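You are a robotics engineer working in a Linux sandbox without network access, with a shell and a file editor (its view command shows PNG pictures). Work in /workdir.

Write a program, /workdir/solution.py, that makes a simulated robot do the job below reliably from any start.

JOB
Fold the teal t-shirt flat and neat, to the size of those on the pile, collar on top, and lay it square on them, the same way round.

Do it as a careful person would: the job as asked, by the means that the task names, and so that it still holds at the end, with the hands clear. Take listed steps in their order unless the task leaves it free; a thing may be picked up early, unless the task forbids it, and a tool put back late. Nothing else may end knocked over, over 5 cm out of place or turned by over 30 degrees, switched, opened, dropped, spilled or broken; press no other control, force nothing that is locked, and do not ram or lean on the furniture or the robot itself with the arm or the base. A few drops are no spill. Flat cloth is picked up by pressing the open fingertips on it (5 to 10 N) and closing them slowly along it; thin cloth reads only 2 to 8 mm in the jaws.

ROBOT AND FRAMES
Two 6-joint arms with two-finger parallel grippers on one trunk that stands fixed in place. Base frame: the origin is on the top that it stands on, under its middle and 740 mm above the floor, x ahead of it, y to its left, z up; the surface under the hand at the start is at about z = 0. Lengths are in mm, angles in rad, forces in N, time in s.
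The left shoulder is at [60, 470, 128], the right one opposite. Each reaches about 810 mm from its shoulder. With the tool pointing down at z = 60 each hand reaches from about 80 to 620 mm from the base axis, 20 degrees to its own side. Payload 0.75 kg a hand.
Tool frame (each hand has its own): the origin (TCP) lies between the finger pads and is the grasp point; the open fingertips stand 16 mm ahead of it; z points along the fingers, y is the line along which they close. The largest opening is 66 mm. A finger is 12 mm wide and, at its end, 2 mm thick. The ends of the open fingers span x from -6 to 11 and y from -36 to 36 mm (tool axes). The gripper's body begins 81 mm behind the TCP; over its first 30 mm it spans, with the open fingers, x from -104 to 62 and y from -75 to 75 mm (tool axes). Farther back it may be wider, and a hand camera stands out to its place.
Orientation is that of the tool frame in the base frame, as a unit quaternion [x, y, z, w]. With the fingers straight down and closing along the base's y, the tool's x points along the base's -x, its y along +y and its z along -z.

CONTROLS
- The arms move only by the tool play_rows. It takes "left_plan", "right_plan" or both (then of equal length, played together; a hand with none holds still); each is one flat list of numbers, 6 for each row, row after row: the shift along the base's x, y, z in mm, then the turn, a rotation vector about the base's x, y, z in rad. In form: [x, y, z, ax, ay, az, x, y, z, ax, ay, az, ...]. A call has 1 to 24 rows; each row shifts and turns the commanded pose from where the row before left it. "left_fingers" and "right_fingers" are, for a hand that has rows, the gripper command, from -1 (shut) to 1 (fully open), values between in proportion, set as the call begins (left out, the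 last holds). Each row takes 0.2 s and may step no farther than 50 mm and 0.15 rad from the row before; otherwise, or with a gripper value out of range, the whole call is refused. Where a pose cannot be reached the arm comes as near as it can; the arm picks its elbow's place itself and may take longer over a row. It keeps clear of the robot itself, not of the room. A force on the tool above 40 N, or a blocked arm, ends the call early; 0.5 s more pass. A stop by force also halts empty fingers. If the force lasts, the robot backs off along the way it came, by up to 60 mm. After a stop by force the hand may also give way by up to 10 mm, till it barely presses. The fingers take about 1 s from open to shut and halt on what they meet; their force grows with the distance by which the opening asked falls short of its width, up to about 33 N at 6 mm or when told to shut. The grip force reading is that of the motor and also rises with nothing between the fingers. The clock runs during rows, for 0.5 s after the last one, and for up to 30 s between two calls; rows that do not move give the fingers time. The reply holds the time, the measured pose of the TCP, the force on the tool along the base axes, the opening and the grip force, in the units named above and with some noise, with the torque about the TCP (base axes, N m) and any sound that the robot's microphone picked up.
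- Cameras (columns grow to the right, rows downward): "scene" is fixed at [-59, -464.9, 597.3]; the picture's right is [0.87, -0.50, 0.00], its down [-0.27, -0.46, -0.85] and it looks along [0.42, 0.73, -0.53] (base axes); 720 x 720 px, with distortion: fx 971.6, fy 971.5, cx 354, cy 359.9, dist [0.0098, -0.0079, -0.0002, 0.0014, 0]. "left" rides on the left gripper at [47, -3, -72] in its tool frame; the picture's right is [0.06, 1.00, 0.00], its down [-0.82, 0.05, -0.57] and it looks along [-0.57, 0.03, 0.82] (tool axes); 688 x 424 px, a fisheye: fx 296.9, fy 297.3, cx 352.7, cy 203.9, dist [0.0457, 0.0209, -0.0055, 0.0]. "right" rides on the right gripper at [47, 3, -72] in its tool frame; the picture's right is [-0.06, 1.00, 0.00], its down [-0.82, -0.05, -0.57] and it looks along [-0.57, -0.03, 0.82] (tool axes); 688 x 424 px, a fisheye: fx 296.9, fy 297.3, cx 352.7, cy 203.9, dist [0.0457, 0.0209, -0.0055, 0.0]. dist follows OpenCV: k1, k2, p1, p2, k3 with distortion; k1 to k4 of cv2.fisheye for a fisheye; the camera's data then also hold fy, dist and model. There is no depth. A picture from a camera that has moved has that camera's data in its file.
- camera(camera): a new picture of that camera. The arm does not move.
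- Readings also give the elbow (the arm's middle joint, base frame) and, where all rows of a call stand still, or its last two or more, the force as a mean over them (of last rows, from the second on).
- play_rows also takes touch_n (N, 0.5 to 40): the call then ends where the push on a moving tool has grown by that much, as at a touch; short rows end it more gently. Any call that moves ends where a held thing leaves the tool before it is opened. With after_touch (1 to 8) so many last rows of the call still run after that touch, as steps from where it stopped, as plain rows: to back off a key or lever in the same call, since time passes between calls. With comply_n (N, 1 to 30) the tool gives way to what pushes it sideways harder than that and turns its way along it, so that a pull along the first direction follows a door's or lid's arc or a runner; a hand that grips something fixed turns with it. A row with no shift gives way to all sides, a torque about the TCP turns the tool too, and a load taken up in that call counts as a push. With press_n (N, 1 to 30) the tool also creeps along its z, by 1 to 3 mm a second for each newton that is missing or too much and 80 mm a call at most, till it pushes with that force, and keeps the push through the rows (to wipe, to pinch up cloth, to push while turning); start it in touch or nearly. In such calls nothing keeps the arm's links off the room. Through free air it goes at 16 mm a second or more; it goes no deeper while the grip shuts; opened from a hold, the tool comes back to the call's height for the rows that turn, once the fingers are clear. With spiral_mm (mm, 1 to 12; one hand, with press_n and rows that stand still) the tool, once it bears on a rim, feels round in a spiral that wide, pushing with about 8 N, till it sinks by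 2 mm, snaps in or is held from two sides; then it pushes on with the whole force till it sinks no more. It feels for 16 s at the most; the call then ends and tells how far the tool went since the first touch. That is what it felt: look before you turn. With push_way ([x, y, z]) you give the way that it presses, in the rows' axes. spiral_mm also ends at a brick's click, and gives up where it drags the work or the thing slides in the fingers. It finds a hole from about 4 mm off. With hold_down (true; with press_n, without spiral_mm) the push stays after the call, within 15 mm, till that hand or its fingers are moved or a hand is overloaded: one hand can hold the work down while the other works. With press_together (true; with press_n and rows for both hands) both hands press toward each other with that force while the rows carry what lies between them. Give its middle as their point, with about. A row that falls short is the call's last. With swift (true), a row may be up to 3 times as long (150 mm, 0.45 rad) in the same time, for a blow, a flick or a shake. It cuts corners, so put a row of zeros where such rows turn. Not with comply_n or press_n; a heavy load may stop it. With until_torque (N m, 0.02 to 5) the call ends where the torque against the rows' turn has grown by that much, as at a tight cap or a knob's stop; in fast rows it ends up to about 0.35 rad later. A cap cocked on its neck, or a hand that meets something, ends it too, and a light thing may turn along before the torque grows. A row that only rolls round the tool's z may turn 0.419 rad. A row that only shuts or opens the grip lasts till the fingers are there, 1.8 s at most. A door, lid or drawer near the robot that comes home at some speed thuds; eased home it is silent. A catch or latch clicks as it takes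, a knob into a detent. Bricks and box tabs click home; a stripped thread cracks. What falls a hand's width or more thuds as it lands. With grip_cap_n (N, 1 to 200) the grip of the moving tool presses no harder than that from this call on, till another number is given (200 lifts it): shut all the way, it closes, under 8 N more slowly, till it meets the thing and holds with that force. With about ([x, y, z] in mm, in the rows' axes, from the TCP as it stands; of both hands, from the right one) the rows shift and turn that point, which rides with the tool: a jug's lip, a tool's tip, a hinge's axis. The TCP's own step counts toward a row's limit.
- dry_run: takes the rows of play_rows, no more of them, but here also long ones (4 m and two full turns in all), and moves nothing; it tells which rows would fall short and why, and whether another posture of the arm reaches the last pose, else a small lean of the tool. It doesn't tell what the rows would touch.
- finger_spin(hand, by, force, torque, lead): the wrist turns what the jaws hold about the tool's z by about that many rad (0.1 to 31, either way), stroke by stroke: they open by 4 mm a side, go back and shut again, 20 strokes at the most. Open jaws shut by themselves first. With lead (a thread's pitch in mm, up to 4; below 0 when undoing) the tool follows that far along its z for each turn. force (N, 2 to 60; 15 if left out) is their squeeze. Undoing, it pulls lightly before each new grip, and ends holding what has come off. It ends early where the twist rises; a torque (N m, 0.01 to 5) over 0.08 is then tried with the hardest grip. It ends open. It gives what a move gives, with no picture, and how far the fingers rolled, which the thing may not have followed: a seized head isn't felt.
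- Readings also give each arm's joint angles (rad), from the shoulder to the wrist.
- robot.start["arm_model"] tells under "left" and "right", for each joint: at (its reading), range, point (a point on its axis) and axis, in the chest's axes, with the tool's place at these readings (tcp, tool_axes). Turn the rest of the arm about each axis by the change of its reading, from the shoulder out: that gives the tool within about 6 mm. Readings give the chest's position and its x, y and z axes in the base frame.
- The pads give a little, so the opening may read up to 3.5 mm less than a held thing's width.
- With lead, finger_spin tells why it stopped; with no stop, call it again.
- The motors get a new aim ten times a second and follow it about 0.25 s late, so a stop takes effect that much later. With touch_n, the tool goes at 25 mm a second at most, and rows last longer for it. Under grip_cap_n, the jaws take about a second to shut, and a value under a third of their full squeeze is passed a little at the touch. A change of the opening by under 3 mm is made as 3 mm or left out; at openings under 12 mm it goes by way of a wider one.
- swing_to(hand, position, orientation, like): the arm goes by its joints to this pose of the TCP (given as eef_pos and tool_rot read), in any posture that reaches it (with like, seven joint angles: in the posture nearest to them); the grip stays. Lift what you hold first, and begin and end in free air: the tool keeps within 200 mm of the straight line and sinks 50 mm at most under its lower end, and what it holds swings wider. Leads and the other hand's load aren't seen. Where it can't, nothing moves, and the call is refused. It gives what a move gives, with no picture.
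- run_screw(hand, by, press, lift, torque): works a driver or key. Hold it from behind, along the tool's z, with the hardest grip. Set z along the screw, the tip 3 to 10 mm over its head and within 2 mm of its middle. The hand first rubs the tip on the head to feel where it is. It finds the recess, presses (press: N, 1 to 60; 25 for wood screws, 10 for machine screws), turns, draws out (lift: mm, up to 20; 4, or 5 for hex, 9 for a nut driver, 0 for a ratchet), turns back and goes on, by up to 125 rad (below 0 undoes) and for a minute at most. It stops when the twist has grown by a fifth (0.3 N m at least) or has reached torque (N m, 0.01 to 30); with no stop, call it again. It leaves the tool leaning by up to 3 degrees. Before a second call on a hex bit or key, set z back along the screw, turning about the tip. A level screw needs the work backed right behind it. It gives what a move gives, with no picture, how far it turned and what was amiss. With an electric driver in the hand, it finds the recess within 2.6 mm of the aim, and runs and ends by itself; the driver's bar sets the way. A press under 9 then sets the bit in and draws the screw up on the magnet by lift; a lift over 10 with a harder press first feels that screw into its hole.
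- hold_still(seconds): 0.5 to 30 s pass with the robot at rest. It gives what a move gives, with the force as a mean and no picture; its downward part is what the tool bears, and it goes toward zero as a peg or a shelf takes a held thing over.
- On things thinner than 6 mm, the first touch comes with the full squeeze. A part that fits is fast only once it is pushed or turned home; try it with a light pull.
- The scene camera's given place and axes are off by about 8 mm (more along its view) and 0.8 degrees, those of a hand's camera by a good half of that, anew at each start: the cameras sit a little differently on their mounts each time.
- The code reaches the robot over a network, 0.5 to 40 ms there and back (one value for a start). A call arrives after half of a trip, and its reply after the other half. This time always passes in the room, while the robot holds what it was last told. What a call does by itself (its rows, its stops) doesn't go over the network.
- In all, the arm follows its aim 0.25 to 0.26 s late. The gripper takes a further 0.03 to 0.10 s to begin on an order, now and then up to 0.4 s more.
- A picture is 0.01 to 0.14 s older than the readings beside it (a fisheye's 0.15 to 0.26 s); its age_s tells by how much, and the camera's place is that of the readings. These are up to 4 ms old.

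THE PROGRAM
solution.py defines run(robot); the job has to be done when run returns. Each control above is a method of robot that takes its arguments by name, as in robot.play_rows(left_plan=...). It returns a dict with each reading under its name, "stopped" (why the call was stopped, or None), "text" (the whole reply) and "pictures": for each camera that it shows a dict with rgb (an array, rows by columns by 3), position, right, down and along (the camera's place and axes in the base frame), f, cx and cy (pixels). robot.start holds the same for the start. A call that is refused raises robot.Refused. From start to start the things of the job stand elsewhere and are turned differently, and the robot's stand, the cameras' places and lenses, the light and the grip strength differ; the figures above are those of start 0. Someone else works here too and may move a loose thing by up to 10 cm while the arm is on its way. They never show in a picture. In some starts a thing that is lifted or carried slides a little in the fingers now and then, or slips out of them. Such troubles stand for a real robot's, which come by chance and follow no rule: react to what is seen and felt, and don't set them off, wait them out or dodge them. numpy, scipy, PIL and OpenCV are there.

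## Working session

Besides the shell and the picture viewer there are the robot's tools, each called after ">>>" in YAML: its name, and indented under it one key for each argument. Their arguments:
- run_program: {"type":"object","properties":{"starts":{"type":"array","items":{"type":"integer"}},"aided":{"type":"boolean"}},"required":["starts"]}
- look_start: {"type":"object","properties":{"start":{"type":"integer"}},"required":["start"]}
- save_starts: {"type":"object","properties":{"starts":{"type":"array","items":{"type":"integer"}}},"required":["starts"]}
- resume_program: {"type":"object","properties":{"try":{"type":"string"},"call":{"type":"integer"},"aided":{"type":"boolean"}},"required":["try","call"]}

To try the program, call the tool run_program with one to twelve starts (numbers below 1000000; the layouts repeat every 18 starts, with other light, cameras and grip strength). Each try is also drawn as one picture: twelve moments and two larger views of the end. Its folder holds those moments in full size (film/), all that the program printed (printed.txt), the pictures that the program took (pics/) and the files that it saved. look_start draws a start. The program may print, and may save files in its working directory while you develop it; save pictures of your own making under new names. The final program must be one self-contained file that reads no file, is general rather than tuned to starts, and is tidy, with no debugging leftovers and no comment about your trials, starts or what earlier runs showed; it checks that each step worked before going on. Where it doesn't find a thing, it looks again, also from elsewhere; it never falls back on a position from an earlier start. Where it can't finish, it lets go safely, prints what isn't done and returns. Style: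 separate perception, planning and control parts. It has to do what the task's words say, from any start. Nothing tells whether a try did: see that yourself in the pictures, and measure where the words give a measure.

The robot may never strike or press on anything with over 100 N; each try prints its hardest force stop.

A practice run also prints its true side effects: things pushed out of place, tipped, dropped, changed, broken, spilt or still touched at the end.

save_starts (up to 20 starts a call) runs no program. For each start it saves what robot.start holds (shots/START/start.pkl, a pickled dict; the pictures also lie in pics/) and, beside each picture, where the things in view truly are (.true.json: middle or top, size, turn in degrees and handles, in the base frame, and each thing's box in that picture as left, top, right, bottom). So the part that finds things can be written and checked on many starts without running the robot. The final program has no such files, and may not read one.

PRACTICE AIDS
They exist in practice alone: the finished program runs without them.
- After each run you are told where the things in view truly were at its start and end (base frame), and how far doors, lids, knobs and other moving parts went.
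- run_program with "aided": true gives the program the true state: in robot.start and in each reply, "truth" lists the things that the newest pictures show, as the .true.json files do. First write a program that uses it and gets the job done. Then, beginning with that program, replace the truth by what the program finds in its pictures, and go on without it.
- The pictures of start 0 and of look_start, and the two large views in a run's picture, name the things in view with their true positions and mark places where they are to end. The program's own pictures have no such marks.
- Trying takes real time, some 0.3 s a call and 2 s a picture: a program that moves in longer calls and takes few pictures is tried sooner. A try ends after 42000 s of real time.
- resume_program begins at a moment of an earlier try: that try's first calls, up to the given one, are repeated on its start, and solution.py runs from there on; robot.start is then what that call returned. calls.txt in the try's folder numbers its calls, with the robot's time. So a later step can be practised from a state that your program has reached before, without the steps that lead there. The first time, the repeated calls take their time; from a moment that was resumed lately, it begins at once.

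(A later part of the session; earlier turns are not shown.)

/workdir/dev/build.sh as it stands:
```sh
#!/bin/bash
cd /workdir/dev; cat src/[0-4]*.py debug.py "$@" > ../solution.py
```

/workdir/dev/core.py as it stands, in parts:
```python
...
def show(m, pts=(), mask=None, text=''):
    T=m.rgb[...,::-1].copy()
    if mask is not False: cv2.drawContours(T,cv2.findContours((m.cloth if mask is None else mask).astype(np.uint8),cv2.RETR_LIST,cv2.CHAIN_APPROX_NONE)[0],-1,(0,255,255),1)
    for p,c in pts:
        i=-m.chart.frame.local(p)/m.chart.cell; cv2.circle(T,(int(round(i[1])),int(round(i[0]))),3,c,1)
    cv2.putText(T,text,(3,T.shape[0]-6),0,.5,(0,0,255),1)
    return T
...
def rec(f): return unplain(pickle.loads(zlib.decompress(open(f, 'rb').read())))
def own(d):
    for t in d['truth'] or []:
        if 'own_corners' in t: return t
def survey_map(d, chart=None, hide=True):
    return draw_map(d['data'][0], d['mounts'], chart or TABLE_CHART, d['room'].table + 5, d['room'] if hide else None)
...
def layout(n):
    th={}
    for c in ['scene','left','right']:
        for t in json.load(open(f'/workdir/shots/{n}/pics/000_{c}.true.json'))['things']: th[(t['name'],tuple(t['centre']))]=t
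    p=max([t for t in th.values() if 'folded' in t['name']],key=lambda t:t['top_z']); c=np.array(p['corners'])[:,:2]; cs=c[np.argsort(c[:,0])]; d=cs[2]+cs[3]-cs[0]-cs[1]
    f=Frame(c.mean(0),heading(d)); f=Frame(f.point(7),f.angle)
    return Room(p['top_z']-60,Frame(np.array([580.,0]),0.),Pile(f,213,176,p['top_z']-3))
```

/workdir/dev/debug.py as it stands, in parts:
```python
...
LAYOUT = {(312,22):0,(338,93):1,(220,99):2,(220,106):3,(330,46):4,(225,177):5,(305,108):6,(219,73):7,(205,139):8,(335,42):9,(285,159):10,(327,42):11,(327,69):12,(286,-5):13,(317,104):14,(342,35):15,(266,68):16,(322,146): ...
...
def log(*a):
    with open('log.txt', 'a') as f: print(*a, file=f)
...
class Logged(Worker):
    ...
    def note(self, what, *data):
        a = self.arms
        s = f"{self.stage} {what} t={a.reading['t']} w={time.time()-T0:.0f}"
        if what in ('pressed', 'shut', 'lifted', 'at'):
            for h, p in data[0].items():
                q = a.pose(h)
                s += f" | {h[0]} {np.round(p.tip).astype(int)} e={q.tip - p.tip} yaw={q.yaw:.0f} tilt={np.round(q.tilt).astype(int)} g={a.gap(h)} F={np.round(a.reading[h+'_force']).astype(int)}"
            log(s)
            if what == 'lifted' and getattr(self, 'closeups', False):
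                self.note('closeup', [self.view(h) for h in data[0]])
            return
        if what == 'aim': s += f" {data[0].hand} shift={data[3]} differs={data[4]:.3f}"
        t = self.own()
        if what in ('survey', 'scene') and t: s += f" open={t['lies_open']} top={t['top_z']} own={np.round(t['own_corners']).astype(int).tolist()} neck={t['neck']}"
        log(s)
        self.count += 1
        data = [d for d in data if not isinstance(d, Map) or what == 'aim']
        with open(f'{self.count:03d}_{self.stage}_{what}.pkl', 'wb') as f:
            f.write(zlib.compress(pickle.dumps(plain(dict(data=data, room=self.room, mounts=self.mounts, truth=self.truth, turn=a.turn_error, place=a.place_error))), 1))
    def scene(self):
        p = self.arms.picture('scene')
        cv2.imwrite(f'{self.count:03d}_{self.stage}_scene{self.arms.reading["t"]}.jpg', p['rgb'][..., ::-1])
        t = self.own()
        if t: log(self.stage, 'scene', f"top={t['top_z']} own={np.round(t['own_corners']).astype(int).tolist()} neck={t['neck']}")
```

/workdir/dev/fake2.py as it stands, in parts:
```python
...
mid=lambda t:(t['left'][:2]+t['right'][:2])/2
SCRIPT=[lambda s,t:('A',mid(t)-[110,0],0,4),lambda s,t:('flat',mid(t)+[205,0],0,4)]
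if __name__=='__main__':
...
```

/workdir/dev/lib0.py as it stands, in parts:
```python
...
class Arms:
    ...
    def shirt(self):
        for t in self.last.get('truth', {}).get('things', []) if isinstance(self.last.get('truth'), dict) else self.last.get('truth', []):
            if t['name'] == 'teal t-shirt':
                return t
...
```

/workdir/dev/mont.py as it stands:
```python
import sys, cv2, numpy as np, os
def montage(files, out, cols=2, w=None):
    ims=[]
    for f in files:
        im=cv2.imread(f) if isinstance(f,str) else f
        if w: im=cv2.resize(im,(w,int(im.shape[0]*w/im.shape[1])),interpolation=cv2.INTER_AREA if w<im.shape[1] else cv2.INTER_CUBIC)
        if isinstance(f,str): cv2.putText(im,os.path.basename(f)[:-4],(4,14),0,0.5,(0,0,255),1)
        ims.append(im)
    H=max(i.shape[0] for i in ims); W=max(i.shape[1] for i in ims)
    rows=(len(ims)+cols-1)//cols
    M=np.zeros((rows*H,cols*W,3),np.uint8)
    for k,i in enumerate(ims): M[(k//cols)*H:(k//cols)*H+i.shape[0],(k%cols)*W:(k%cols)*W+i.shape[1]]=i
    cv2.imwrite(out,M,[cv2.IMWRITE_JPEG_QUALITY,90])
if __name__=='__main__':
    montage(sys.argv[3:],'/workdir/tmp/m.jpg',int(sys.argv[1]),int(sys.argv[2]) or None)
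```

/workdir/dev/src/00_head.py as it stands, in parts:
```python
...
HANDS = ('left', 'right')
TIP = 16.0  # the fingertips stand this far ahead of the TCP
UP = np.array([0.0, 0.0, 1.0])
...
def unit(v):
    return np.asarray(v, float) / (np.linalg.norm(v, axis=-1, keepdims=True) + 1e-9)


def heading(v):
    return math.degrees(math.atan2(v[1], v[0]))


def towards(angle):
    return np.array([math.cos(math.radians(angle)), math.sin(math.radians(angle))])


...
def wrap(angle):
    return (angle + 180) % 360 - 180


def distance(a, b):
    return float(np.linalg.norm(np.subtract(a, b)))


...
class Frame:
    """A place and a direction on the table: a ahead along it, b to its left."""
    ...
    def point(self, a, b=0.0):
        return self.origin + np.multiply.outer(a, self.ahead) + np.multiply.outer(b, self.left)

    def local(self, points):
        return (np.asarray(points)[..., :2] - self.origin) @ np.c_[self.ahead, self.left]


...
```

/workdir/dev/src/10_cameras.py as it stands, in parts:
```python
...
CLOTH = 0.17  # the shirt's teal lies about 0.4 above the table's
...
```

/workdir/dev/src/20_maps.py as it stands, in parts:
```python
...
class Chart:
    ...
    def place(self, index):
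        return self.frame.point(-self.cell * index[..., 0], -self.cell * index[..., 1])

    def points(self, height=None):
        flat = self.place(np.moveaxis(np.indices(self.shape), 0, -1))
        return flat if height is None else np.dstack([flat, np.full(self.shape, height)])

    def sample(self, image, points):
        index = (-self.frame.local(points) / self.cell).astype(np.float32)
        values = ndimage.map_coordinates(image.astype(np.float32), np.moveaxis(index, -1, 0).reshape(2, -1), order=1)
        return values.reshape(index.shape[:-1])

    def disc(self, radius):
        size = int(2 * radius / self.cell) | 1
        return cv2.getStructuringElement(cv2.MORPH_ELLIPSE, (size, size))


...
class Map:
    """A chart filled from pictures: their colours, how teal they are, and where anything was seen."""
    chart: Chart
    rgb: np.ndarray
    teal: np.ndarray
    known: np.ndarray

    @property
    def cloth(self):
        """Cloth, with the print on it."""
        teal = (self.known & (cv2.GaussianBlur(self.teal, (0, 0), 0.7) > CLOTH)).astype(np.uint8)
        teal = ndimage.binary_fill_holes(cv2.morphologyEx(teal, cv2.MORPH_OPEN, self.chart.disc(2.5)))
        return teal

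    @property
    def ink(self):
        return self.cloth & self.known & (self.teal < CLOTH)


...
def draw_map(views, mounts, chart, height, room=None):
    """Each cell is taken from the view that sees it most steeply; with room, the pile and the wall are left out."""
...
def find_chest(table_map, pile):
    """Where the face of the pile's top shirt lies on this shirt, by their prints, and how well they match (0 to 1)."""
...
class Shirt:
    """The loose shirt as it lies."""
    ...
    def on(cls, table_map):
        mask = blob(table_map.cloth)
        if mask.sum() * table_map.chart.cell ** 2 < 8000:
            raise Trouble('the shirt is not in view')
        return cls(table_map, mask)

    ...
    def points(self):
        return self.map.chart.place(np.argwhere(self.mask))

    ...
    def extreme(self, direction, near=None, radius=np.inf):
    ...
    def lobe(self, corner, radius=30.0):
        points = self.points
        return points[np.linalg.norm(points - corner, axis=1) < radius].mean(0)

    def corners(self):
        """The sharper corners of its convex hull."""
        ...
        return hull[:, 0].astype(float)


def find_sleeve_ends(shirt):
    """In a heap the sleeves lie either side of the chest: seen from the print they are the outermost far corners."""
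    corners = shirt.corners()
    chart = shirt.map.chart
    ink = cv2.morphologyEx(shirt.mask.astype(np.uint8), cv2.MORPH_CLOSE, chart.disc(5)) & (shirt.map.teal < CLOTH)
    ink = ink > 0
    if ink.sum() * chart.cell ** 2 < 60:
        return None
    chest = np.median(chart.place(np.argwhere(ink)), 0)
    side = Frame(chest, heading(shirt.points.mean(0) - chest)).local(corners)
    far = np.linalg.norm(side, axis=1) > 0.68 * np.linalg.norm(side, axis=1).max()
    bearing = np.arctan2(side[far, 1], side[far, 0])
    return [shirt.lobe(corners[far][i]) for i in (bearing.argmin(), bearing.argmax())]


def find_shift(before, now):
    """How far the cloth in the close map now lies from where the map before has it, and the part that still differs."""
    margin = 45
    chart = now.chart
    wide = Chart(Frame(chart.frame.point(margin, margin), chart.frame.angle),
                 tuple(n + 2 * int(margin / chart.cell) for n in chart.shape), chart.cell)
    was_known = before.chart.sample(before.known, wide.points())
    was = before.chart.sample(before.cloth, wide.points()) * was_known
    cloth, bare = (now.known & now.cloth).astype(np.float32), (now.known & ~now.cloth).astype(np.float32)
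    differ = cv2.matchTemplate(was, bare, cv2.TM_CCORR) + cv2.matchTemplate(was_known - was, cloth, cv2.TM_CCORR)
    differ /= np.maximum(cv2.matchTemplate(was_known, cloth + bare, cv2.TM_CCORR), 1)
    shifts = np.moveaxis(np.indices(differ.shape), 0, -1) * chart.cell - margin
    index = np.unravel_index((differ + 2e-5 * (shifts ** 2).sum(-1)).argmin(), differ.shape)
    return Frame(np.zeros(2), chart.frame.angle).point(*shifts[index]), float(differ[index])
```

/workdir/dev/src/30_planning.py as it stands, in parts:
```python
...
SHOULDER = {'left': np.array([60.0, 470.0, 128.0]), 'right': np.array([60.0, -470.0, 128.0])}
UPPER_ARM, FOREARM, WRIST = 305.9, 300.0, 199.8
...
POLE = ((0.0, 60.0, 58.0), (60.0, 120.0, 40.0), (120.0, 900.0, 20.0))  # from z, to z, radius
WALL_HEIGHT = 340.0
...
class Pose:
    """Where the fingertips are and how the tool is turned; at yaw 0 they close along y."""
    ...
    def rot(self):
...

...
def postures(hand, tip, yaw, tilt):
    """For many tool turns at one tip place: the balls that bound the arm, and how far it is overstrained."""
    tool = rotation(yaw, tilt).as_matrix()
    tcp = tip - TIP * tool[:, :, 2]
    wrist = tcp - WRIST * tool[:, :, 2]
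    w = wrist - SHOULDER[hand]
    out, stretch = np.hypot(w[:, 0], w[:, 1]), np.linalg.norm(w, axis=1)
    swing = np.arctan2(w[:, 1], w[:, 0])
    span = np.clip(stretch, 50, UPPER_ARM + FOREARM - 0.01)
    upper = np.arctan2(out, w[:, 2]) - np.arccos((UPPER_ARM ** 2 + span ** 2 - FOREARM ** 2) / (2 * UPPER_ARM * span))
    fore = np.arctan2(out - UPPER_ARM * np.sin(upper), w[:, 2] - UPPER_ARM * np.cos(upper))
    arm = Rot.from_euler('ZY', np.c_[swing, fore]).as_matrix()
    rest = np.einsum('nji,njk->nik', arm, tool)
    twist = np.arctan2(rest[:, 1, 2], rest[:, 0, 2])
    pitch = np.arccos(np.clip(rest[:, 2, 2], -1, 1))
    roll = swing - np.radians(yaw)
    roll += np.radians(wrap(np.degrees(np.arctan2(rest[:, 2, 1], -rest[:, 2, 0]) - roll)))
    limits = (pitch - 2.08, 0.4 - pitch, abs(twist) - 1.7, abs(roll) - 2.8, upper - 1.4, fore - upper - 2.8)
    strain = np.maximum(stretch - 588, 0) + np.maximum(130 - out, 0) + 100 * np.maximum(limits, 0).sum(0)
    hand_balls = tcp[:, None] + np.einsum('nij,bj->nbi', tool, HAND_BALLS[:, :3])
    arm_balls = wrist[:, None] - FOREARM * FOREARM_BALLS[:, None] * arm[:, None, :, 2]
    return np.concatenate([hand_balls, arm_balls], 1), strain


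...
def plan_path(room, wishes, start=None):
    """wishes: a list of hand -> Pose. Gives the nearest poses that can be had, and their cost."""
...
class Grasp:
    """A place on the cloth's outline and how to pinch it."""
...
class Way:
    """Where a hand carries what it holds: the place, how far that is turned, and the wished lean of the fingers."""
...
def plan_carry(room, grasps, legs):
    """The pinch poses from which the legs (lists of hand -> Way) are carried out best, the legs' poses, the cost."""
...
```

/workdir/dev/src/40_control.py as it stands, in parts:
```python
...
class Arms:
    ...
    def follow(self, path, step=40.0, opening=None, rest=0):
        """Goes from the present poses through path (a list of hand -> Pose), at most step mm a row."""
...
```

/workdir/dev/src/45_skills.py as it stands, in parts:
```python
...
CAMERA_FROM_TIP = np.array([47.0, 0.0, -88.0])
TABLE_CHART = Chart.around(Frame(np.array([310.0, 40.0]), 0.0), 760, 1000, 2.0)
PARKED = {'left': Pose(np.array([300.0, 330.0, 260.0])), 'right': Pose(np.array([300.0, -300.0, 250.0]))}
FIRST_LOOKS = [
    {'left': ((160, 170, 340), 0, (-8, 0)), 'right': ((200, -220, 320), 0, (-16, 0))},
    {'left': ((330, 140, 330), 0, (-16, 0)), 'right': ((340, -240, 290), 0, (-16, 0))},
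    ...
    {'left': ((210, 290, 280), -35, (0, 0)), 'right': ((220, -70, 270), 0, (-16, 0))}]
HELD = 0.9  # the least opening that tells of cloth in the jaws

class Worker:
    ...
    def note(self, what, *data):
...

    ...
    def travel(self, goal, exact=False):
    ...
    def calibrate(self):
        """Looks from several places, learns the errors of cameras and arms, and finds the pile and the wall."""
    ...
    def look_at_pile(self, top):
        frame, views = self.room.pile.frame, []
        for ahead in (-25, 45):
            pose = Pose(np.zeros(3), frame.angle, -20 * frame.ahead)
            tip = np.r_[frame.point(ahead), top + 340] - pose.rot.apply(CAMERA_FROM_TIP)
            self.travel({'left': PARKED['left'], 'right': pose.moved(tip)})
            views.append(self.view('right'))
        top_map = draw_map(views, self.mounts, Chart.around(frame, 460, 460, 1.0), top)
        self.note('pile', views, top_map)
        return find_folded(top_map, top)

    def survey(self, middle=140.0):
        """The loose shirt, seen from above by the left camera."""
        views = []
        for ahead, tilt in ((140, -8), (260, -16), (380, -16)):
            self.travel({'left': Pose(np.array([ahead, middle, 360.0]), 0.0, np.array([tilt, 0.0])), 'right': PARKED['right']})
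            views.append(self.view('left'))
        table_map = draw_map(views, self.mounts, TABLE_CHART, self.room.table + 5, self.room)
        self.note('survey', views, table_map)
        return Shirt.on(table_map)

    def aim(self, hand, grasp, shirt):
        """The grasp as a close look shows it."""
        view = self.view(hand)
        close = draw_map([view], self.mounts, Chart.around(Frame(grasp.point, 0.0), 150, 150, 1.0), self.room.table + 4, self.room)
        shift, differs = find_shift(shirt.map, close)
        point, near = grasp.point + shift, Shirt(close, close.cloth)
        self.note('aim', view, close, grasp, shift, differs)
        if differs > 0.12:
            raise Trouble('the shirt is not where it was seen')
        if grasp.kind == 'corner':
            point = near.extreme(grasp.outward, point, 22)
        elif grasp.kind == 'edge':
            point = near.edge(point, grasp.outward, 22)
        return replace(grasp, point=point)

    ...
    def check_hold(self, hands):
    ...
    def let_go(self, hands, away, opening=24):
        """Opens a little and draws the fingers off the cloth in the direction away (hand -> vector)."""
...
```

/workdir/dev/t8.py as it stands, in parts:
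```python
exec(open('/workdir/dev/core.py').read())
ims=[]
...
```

View /workdir/tmp/m.jpg

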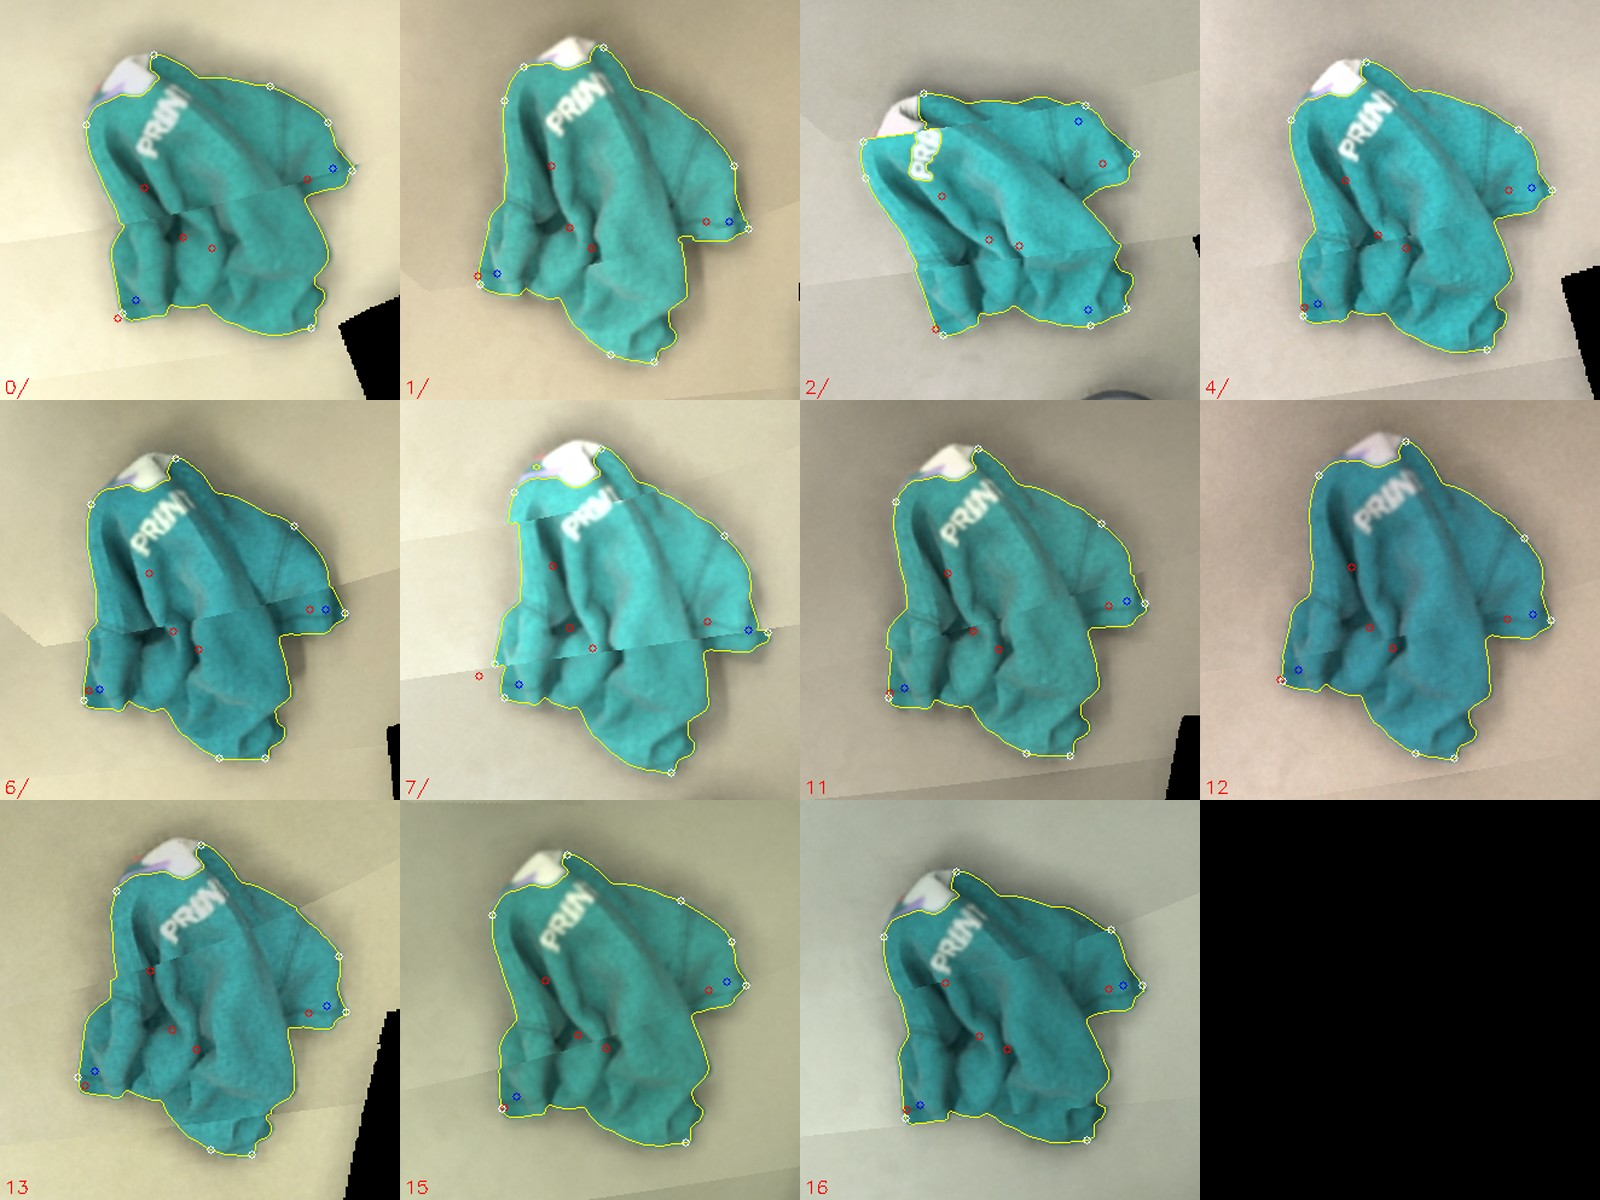

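```bash
cd /workdir && python3 - <<'E'
def sub(f,a,b):
    s=open(f).read(); assert a in s,(f,a); open(f,'w').write(s.replace(a,b))
f='dev/src/20_maps.py'
s=open(f).read()
i=s.index('def find_sleeve_ends'); j=s.index('def find_shift')
s=s[:i]+'''def find_sleeve_ends(shirt):
    """In a heap the sleeves trail to either side of the chest, which the print marks."""
    chart = shirt.map.chart
    ink = cv2.morphologyEx(shirt.mask.astype(np.uint8), cv2.MORPH_CLOSE, chart.disc(5)) & (shirt.map.teal < CLOTH) > 0
    if ink.sum() * chart.cell ** 2 < 60:
        return None
    trail = heading(shirt.points.mean(0) - np.median(chart.place(np.argwhere(ink)), 0))
    return [shirt.lobe(shirt.extreme(towards(trail + side))) for side in (-65, 65)]


'''+s[j:]
s=s.replace('''    @property
    def cloth(self):
        """Cloth, with the print on it."""
        teal = (self.known & (cv2.GaussianBlur(self.teal, (0, 0), 0.7) > CLOTH)).astype(np.uint8)
        teal = ndimage.binary_fill_holes(cv2.morphologyEx(teal, cv2.MORPH_OPEN, self.chart.disc(2.5)))
        return teal
''','''    @property
    def plain(self):
        """Cloth without print."""
        return self.known & (cv2.GaussianBlur(self.teal, (0, 0), 0.7) > CLOTH)

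    @property
    def cloth(self):
        """Cloth, with the print on it."""
        return ndimage.binary_fill_holes(cv2.morphologyEx(self.plain.astype(np.uint8), cv2.MORPH_OPEN, self.chart.disc(1.5)))
''')
s=s.replace("before.chart.sample(before.cloth, wide.points())","before.chart.sample(before.plain, wide.points())")
s=s.replace("(now.known & now.cloth).astype(np.float32), (now.known & ~now.cloth)","now.plain.astype(np.float32), (now.known & ~now.plain)")
open(f,'w').write(s)
sub('dev/src/30_planning.py',"pitch - 2.08, 0.4 - pitch","pitch - 2.03, 0.5 - pitch")
E
cat > dev/t9.py <<'E'
exec(open('/workdir/dev/core.py').read())
# coverage of candidate survey poses
d=rec(glob.glob('/workdir/runs/008_start1/*J_survey.pkl')[0]); d2=rec(glob.glob('/workdir/runs/008_start1/*pile.pkl')[0])
base={'left':d['data'][0][0],'right':d2['data'][0][0]}
def at(h,p):
    v=base[h]; R=p.rot; T=R*v.tool.inv(); tcp=p.tip-TIP*R.apply(UP)
    return replace(v,position=tcp+T.apply(v.position-v.tcp),axes=T.apply(v.axes),tcp=tcp,tool=R,rgb=np.full_like(v.rgb,np.random.randint(90,255,3)))
room=layout(9); ims=[]
def test(ls):
    vs=[]
    for h,tip,yaw,tilt in ls:
        p,c=plan_path(room,[{h:Pose(np.array(tip,float),yaw,np.array(tilt,float))}]); p=p[0][h]; print(h,tip,p.yaw,p.tilt,round(c)); vs.append(at(h,p))
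    m=draw_map(vs,d['mounts'],TABLE_CHART,0); ims.append(show(m,[(np.array([x,y]),(0,0,255)) for x in (-50,100,300,550) for y in (-380,-150,100,400)],False))
test([('left',(140,160,360),0,(-8,0)),('left',(290,270,360),0,(-16,0)),('left',(380,90,340),0,(-16,0))])
test([('left',(140,160,360),0,(-8,0)),('left',(260,100,360),0,(-16,0)),('left',(400,220,340),0,(-16,0))])
test([('right',(120,-230,340),0,(-24,0)),('right',(340,-240,290),0,(-16,0)),('right',(190,-330,220),20,(-8,8)),('right',(220,-70,270),0,(-16,0))])
montage(ims,'/workdir/tmp/m.jpg',3,500)
for f in sorted(glob.glob(f'/workdir/runs/008_start*/*A_survey.pkl')):
    d=rec(f); ends=sorted(find_sleeve_ends(Shirt.on(survey_map(d))),key=lambda p:-p[1]); c=np.array(own(d)['own_corners'])[[3,2],:2]; print([round(distance(a,b)) for a,b in zip(ends,c)],end=' ')
E
python3 dev/t9.py
```

```text
left (140, 160, 360) 0.0 [-8. -8.] 8
left (290, 270, 360) 0.0 [ 0. -8.] 18
left (380, 90, 340) 0.0 [  8. -24.] 34
left (140, 160, 360) 0.0 [-8. -8.] 8
left (260, 100, 360) 0.0 [ -8. -16.] 18
left (400, 220, 340) 0.0 [  0. -16.] 23
right (120, -230, 340) 0.0 [-24.   8.] 8
right (340, -240, 290) 0.0 [-8.  0.] 8
right (190, -330, 220) 20.0 [-8.  8.] 0
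right (220, -70, 270) 0.0 [-16.   0.] 0
[22, 24] [16, 18] [14, 14] [18, 20] [12, 16] [13, 16] [12, 12] [18, 11] [13, 19] [11, 13] [33, 34] 
```

View /workdir/tmp/m.jpg

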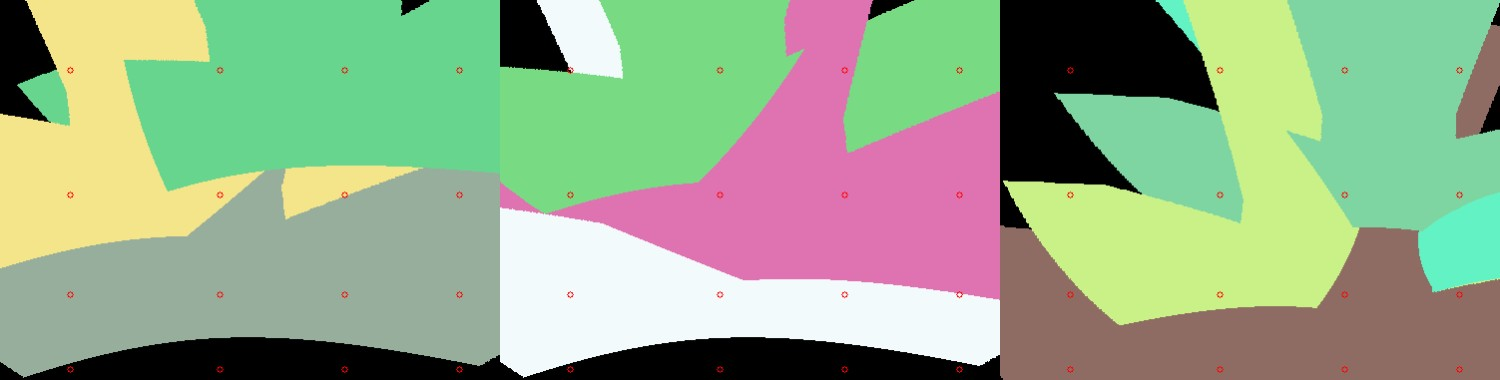

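```bash
cd /workdir && cat > dev/src/35_handlings.py <<'E'

# ---------------------------------------------------------------- planning: how the shirt is handled

SIDES = {'left': 1, 'right': -1}
PLACES = np.array(list(itertools.product(np.arange(200.0, 561, 10), np.arange(-40.0, 261, 10))))
BODY_LENGTH, HALF_BODY, HALF_SPAN = 425.0, 157.0, 240.0


@dataclass
class Handling:
    """Two pinches, the legs (ways, mm a row) along which they are carried, and where the fingers slip off to."""
    name: str
    grasps: dict
    opening: float
    legs: list
    away: dict


@dataclass
class Hold:
    """The line between the two pinches: the left hand is on its frame's left."""
    frame: Frame
    half: float
    floor: float

    @classmethod
    def of(cls, grasps, room, stretch=0.0):
        left, right = (grasps[h].centre for h in HANDS)
        return cls(Frame((left + right) / 2, heading(left - right) - 90), distance(left, right) / 2 + stretch, room.table)

    def over(self, frame, ahead, height, lean=0.0):
        """The hands' ways with the line across frame, so far ahead of it and so high."""
        turn = wrap(frame.angle - self.frame.angle)
        return {h: Way(np.r_[frame.point(ahead, side * self.half), self.floor + height], turn, lean * frame.ahead)
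                for h, side in SIDES.items()}

    def along(self, frame, stations):
        return [self.over(frame, *station) for station in stations]


def table_clearance(room, points):
    """How far places on the table lie from the wall, the pole's foot, the arms' plates and the pile."""
    pile = room.pile
    from_pile = abs(pile.frame.local(points)) - [pile.length / 2 + 10, pile.width / 2 + 10]
    from_plates = np.maximum(points[..., 0] - 170, 370 - abs(points[..., 1]))
    return np.min([-room.wall.local(points)[..., 0], np.linalg.norm(points, axis=-1) - POLE[0][2], from_plates,
                   from_pile.max(-1), 450 - points[..., 1]], 0)


def choose_place(room, outline, visits, angles):
    """The frame in which cloth of this half outline lies clear and the visits (hand, a, b, height) are easiest."""
    outline = np.array(outline, float)
    outline = np.concatenate([np.linspace(p, q, 6) for p, q in zip(outline, outline[1:])])
    outline = np.r_[outline, outline * [1, -1]]
    options = []
    for angle in angles:
        turn = Frame(np.zeros(2), angle)
        cost = (np.maximum(35 - table_clearance(room, PLACES[:, None] + turn.point(*outline.T)).min(1), 0) / 6) ** 2
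        for hand, a, b, height in visits:
            tip = PLACES + turn.point(a, b)
            out = np.linalg.norm(tip - SHOULDER[hand][:2], axis=1)
            cost += (np.maximum(np.hypot(out, height + WRIST + TIP - SHOULDER[hand][2]) - 560, 0) / 80) ** 2
            cost += (np.maximum(200 - out, 0) / 25) ** 2 + (np.maximum(135 - np.linalg.norm(tip, axis=1), 0) / 20) ** 2
            cost += (np.maximum(room.wall.local(tip)[:, 0] + 70, 0) / 25) ** 2 * (height < WALL_HEIGHT)
        options.append((cost.min() + (angle / 25) ** 2, Frame(PLACES[cost.argmin()], angle)))
    return min(options, key=lambda option: option[0])[1]


def both_hands(a, half, height):
    return [(hand, a, side * half, height) for hand, side in SIDES.items()]


def plan_sleeve_stretch(room, shirt, ends):
    """Lifts the heap by its sleeve ends, draws them apart, and lays it down with the hem towards the robot."""
    middle = shirt.points.mean(0)
    grasps = {h: Grasp(end, unit(end - middle), 100, 0, 'lobe', 30) for h, end in zip(HANDS, sorted(ends, key=lambda p: -p[1]))}
    wide = replace(Hold.of(grasps, room), frame=Frame(middle, 0.0), half=HALF_SPAN - 15)
    place = choose_place(room, [(25, 0), (25, HALF_SPAN), (-60, HALF_SPAN), (-70, HALF_BODY + 20), (-300, HALF_BODY + 20), (-300, 0)],
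                         both_hands(0, wide.half, 35) + both_hands(-270, wide.half, 370), [0])
    lift = [{h: Way(np.r_[g.centre, room.table + 190]) for h, g in grasps.items()},
            replace(wide, half=170).over(place, -200, 370), wide.over(place, -270, 370)]
    lay = wide.along(place, [(-280, 300), (-220, 220), (-130, 130), (-40, 70), (0, 35)])
    return Handling('sleeves', grasps, 43, [(lift, 35), (lay, 30)], {h: np.zeros(2) for h in HANDS})


def plan_hem_hang(room, corners):
    """Hangs the shirt from its hem's corners and lays it out flat with the collar away from the robot."""
    hem = Frame(np.mean(corners, 0), heading(corners[0] - corners[1]) - 90)
    outward = [unit(side * hem.left - hem.ahead) for side in SIDES.values()]
    grasps = {h: Grasp(corner, out, heading(out), 5, 'corner', 10) for h, corner, out in zip(HANDS, corners, outward)}
    hold, length = Hold.of(grasps, room), BODY_LENGTH
    place = choose_place(room, [(0, 0), (-95, HALF_SPAN - 15), (-195, 200), (-170, HALF_BODY), (-length, HALF_BODY), (-length, 0)],
                         both_hands(10, hold.half, length) + both_hands(-length, hold.half, 10) +
                         [('left', -20, -88, 0), ('right', -length, -88, 0)], np.arange(-25, 11, 5.0))
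    lift = hold.along(hold.frame, [(70, 150), (150, 320)]) + hold.along(place, [(-70, length + 35), (10, length + 20)])
    lay = hold.along(place, [(10, length + 5), (-45, length - 28), (-220, 215), (-330, 110, 15), (25 - length, 35, 30)])
    return Handling('hem', grasps, 33, [(lift, 35), (lay, 28), (hold.along(place, [(10 - length, 10, 30)]), 15)],
                    {h: 12 * unit(side * place.left - place.ahead) for h, side in SIDES.items()})


TURN_HEIGHT = 185
FOLD_INSET = 2


def plan_side_folds(room, shirt, chest, corners):
    """Hangs the shirt from its right fold line and lays it down in a zigzag, which tucks both sides under."""
    half, length = room.pile.width / 2, BODY_LENGTH
    hem = Frame(np.mean(corners, 0), heading(corners[0] - corners[1]) - 90)
    ends = [shirt.edge(chest.point(room.pile.length / 2 - 20, FOLD_INSET - half), chest.ahead, 45),
            shirt.edge(hem.point(0, FOLD_INSET - half), -hem.ahead, 45)]
    line = unit(ends[0] - ends[1])
    grasps = {h: Grasp(end, side * line, heading(line) + 90, 10, 'edge') for (h, side), end in zip(SIDES.items(), ends)}
    hold = Hold.of(grasps, room, 3)
    visits = [(hand, a, b, height) for hand, a in zip(HANDS, (-30, 10 - length)) for b, height in ((-70, 370), (-half, 10))]
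    strip = choose_place(room, [(0, 0), (0, half + 10), (-length, half + 10), (-length, 0)],
                         visits + both_hands(-length / 2, half, 0), np.arange(-25, 11, 5.0))
    place = Frame(strip.point(-10 - length / 2), strip.angle - 90)
    lift = hold.along(hold.frame, [(-40, 130), (-90, 260)]) + hold.along(place, [(10, 370), (70, 370)])
    zig = hold.along(place, [(65, 330), (-15, 255), (-half - 5, TURN_HEIGHT)])
    zag = hold.along(place, [(45 - half, TURN_HEIGHT - 25), (0, 100, -15), (half - 20, 40, -30)])
    return Handling('sides', grasps, 32, [(lift, 35), (zig, 25), (zag, 22), (hold.along(place, [(half, 16, -30)]), 15)],
                    {h: 10 * place.ahead for h in HANDS})


STACK = dict(close=0, inset=9, open=36, drag=15, fold=9, pleat=12)


def plan_stacking(room, shirt, chest):
    """Lifts the strip at its middle, so that the halves hang back to back, and lays it on the pile, collar first."""
    pile, v = room.pile, STACK
    front = pile.length / 2
    edges = [shirt.edge(chest.point(-front - v['fold'], side * pile.width / 2), side * chest.left, 45) for side in SIDES.values()]
    grasps = {h: Grasp(edge, side * chest.left, chest.angle + v['close'], v['inset'], 'edge', 5)
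              for (h, side), edge in zip(SIDES.items(), edges)}
    hold = Hold.of(grasps, room, 2)
    lift = hold.along(hold.frame, [(35, 90), (85, 175), (100, 270)])
    hold = replace(hold, floor=pile.top)
    hang = pile.length + v['fold'] - v['pleat']
    start = front + v['drag']
    lift += hold.along(pile.frame, [(start + 20, hang + 45)])
    lay = hold.along(pile.frame, [(start + 20, hang + 15), (start - 40, hang - 22), (0, front + 5), (45 - front, 48)])
    end = hold.along(pile.frame, [(v['pleat'] - front, 20)])
    return Handling('stack', grasps, v['open'], [(lift, 25), (lay, 20), (end, 12)], {h: -10 * pile.frame.ahead for h in HANDS})
E
python3 - <<'E'
def sub(f,a,b):
    s=open(f).read(); assert a in s,(f,a); open(f,'w').write(s.replace(a,b))
f='dev/src/45_skills.py'
sub(f,"'right': ((200, -220, 320), 0, (-16, 0))}","'right': ((120, -230, 340), 0, (-24, 8))}")
sub(f,"""    def survey(self, middle=140.0):""","""    def survey(self):""")
sub(f,"""        for ahead, tilt in ((140, -8), (260, -16), (380, -16)):
            self.travel({'left': Pose(np.array([ahead, middle, 360.0]), 0.0, np.array([tilt, 0.0])), 'right': PARKED['right']})
""","""        for look in SURVEY_LOOKS:
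            self.travel({'left': look, 'right': PARKED['right']})
""")
sub(f,"HELD = 0.9","""SURVEY_LOOKS = [Pose(np.array(tip, float), 0.0, np.array(tilt, float)) for tip, tilt in (
    ((140, 160, 360), (-8, -8)), ((290, 270, 360), (-8, -8)), ((380, 90, 340), (-8, -16)))]
HELD = 0.9""")
sub(f,"""        for ahead in (-25, 45):
            pose = Pose(np.zeros(3), frame.angle, -20 * frame.ahead)
            tip = np.r_[frame.point(ahead), top + 340] - pose.rot.apply(CAMERA_FROM_TIP)""","""        for ahead in (-45, 15, 75):
            pose = Pose(np.zeros(3), frame.angle, -20 * frame.ahead)
            tip = np.r_[frame.point(ahead), top + 220] - pose.rot.apply(CAMERA_FROM_TIP)""")
sub(f,"Frame(grasp.point, 0.0), 150, 150, 1.0)","Frame(grasp.point, 0.0), 180, 180, 1.0)")
sub(f,"differs > 0.12","differs > 0.15")
s=open(f).read()
s+='''
    def handle(self, shirt, handling):
        grasps = handling.grasps
        pinch, paths, cost = plan_carry(self.room, grasps, [ways for ways, _ in handling.legs])
        self.note('plan', handling, cost)
        self.pinch(shirt, grasps, pinch, handling.opening)
        for path, (_, step) in zip(paths, handling.legs):
            self.arms.follow(path, step)
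            self.note('at', path[-1])
            self.check_hold(grasps)
        self.let_go(list(grasps), handling.away)
'''
open(f,'w').write(s)
f='dev/debug.py'
sub(f,"""            return
        if what == 'aim'""","""            if what == 'at' and self.stage in getattr(self, 'scenes', ''): self.scene()
            return
        if what == 'plan': return log(s, data[0].name, 'cost', round(data[1]), 'end', [np.round(w.tip) for w in data[0].legs[-1][0][-1].values()])
        if what == 'aim'""")
sub('dev/fake2.py',"lambda s,t:('flat',mid(t)+[205,0],0,4)]","""lambda s,t:('flat',mid(t)+205*dirn(t),ang(t),4),
  lambda s,t:('strip',mid(t)-88*dirn(t)+10*np.array([-dirn(t)[1],dirn(t)[0]]),ang(t)+90,4),lambda s,t:('packet',mid(t)+94*dirn(t),ang(t),75)]
ang=lambda t:math.degrees(math.atan2(*(t['left']-t['right'])[1::-1]))-90
dirn=lambda t:np.array([math.cos(math.radians(ang(t))),math.sin(math.radians(ang(t)))])""")
E
cat > dev/e9.py <<'E'

def hem_corners(shirt, f):
    return [shirt.extreme(unit(-f.ahead + s * f.left)) for s in (1, -1)]
K_VAR = [dict(close=0, inset=9, open=36, drag=15), dict(close=90, inset=4, open=36, drag=15, pleat=6), dict(close=0, inset=12, open=50, drag=35, pleat=16),
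         dict(close=90, inset=8, open=44, drag=35, pleat=6)]
ORDER = [0, 1, 2, 4, 6, 7, 9, 11, 5, 13, 3, 16]

def run(robot):
    W = Logged(robot); W.closeups = True; W.scenes = 'K'
    k = ORDER.index(LAYOUT[tuple(int(v) for v in W.own()['centre'][:2])])
    STACK.update(K_VAR[k % 4])
    log('variant', STACK)
    try:
        W.calibrate(); room = W.room
        log(room.table, room.wall, room.pile.frame, room.pile.length, room.pile.width, room.pile.top)
        W.stage = 'A'; shirt = W.survey()
        W.handle(shirt, plan_sleeve_stretch(room, shirt, find_sleeve_ends(shirt)))
        W.stage = 'B'; shirt = W.survey()
        W.handle(shirt, plan_hem_hang(room, hem_corners(shirt, Frame(np.zeros(2), 0.0))))
        W.stage = 'J'; shirt = W.survey(); chest, score = find_chest(shirt.map, room.pile)
        W.handle(shirt, plan_side_folds(room, shirt, chest, hem_corners(shirt, chest)))
        W.stage = 'K'; shirt = W.survey(); chest, score = find_chest(shirt.map, room.pile)
        W.handle(shirt, plan_stacking(room, shirt, chest))
        W.stage = 'Z'; p = W.look_at_pile(room.pile.top + 18)
        log('final', room.pile.frame.local(p.frame.origin), p.frame.angle - room.pile.frame.angle, p.length, p.width)
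        W.travel(PARKED); W.scene()
    except Trouble as e:
        log('TROUBLE', e); print(W.stage, e)
        W.scene()
E
dev/build.sh e9.py; (python3 dev/fake2.py 0 2 6 9 5 3 > tmp/o1 2>&1 & python3 dev/fake2.py 1 4 7 11 13 16 > tmp/o2 2>&1; wait); cat tmp/o1 tmp/o2; grep -H 'plan\|!!\|TROU\|final' tmp/fake{0,1,2,3,4,5,6,7,9,11,13,16}/log.txt | sed 's/tmp.fake//;s/.log.txt//;s/array//g;s/ t=.* w=[0-9]*//' | cut -c1-130
```

```text
0 t 168.4 cpu 42
2 t 164.8 cpu 34
6 t 165.3 cpu 36
J no edge where one should be
9 t 100.7 cpu 27
J no edge where one should be
5 t 103.6 cpu 26
J no edge where one should be
3 t 99.7 cpu 22
1 t 171.1 cpu 42
J no edge where one should be
4 t 100.1 cpu 24
J no edge where one should be
7 t 100.4 cpu 33
11 t 170.3 cpu 31
J no edge where one should be
13 t 101.5 cpu 23
J no edge where one should be
16 t 88.7 cpu 25
0:A plan sleeves cost 72 end [([490., 335.,  35.]), ([ 490., -115.,   35.])]
0:B plan hem cost 1697 end [([ 85., 225.,  10.]), ([137., -69.,  10.])]
0:J plan sides cost 468 end [([288., -31.,  16.]), ([-96., -99.,  16.])]
0:   !! J 123.1 left hand out of reach [294. -46. 104.] [ -1.1   1.3   0.   -0.1   2.    1.8 616.6]
0:K plan stack cost 374 end [([  19., -185.,   75.]), ([  78., -339.,   75.])]
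0:final [-0.6 -0.2] -0.3342474365328627 210.57004888965463 176.7460554964352
1:A plan sleeves cost 98 end [([490., 365.,  35.]), ([490., -85.,  35.])]
1:B plan hem cost 1695 end [([104., 263.,  10.]), ([130., -35.,  10.])]
1:J plan sides cost 616 end [([248., 138.,  16.]), ([-135.,   71.,   16.])]
1:K plan stack cost 3882 end [([ 52., -98.,  75.]), ([  64., -273.,   75.])]
1:final [-4.9  0.4] -0.17157956959255394 214.0756908406217 176.6946809328153
2:A plan sleeves cost 134 end [([490., 365.,  35.]), ([490., -85.,  35.])]
2:B plan hem cost 1689 end [([104., 263.,  10.]), ([130., -35.,  10.])]
2:J plan sides cost 489 end [([278., -21.,  16.]), ([-106.,  -89.,   16.])]
2:   !! J 120.5 left hand out of reach [284. -36. 104.] [ -1.1   1.2   0.2  -0.    1.9   1.8 603.7]
2:K plan stack cost 399 end [([   5., -164.,   75.]), ([  63., -313.,   75.])]
2:final [ 3.4 -0. ] -0.14827942444256337 210.86552168937158 175.8711061452802
3:A plan sleeves cost 72 end [([470., 285.,  35.]), ([ 470., -165.,   35.])]
3:B plan hem cost 364 end [([-135.,  195.,   10.]), ([-83., -99.,  10.])]
3:J plan sides cost 4568 end [([232., -41.,  16.]), ([-40., -89.,  16.])]
3:TROUBLE no edge where one should be
4:A plan sleeves cost 111 end [([480., 345.,  35.]), ([ 480., -105.,   35.])]
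4:B plan hem cost 356 end [([-113.,  311.,   10.]), ([-239.,   40.,   10.])]
4:J plan sides cost 9776 end [([157., -55.,  16.]), ([ 35., -76.,  16.])]
4:TROUBLE no edge where one should be
5:A plan sleeves cost 209 end [([520., 405.,  35.]), ([520., -45.,  35.])]
5:B plan hem cost 402 end [([-113.,  311.,   10.]), ([-239.,   40.,   10.])]
5:   !! B 88.1 right hand out of reach [-259.   27.   96.] [  2.2   1.2   0.2  -0.3   1.7   0.3 603. ]
5:J plan sides cost 6253 end [([117., 116.,  16.]), ([-5., 94., 16.])]
5:TROUBLE no edge where one should be
6:A plan sleeves cost 137 end [([510., 385.,  35.]), ([510., -65.,  35.])]
6:B plan hem cost 691 end [([217., 350.,  10.]), ([91., 80., 10.])]
6:J plan sides cost 739 end [([248., 139.,  16.]), ([-135.,   71.,   16.])]
6:K plan stack cost 6866 end [([  0., -93.,  75.]), ([  18., -258.,   75.])]
6:final [-0.5  0.5] 0.012822750109106273 210.98425849849838 176.58825376862663
7:A plan sleeves cost 48 end [([460., 315.,  35.]), ([ 460., -135.,   35.])]
7:B plan hem cost 285 end [([-162.,  272.,   10.]), ([-240.,  -17.,   10.])]
7:J plan sides cost 5992 end [([162., -54.,  16.]), ([ 30., -77.,  16.])]
7:TROUBLE no edge where one should be
9:A plan sleeves cost 40 end [([430., 295.,  35.]), ([ 430., -155.,   35.])]
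9:B plan hem cost 342 end [([-165.,  195.,   10.]), ([-113., -100.,   10.])]
9:J plan sides cost 4429 end [([205., -44.,  16.]), ([-32., -86.,  16.])]
9:TROUBLE no edge where one should be
11:A plan sleeves cost 63 end [([480., 335.,  35.]), ([ 480., -115.,   35.])]
11:B plan hem cost 613 end [([104., 243.,  10.]), ([130., -55.,  10.])]
11:J plan sides cost 627 end [([248., 139.,  16.]), ([-135.,   71.,   16.])]
11:K plan stack cost 4291 end [([ 18., -94.,  75.]), ([  -9., -258.,   75.])]
11:   !! K 160.3 left hand out of reach [ 21. -93. 161.] [ -1.5   1.2   0.   -0.3   1.9  -1.5 606.3]
11:final [-4.8  0.3] -0.29377906973153856 214.11835740865845 176.74913581928325
13:A plan sleeves cost 39 end [([440., 295.,  35.]), ([ 440., -155.,   35.])]
13:B plan hem cost 351 end [([-155.,  195.,   10.]), ([-103.,  -99.,   10.])]
13:J plan sides cost 4622 end [([221., -43.,  16.]), ([-29., -87.,  16.])]
13:TROUBLE no edge where one should be
16:A plan sleeves cost 39 end [([410., 285.,  35.]), ([ 410., -165.,   35.])]
16:B plan hem cost 341 end [([-165.,  184.,   10.]), ([-113., -109.,   10.])]
16:J plan sides cost 4604 end [([215., -44.,  16.]), ([-23., -86.,  16.])]
16:TROUBLE no edge where one should be
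```

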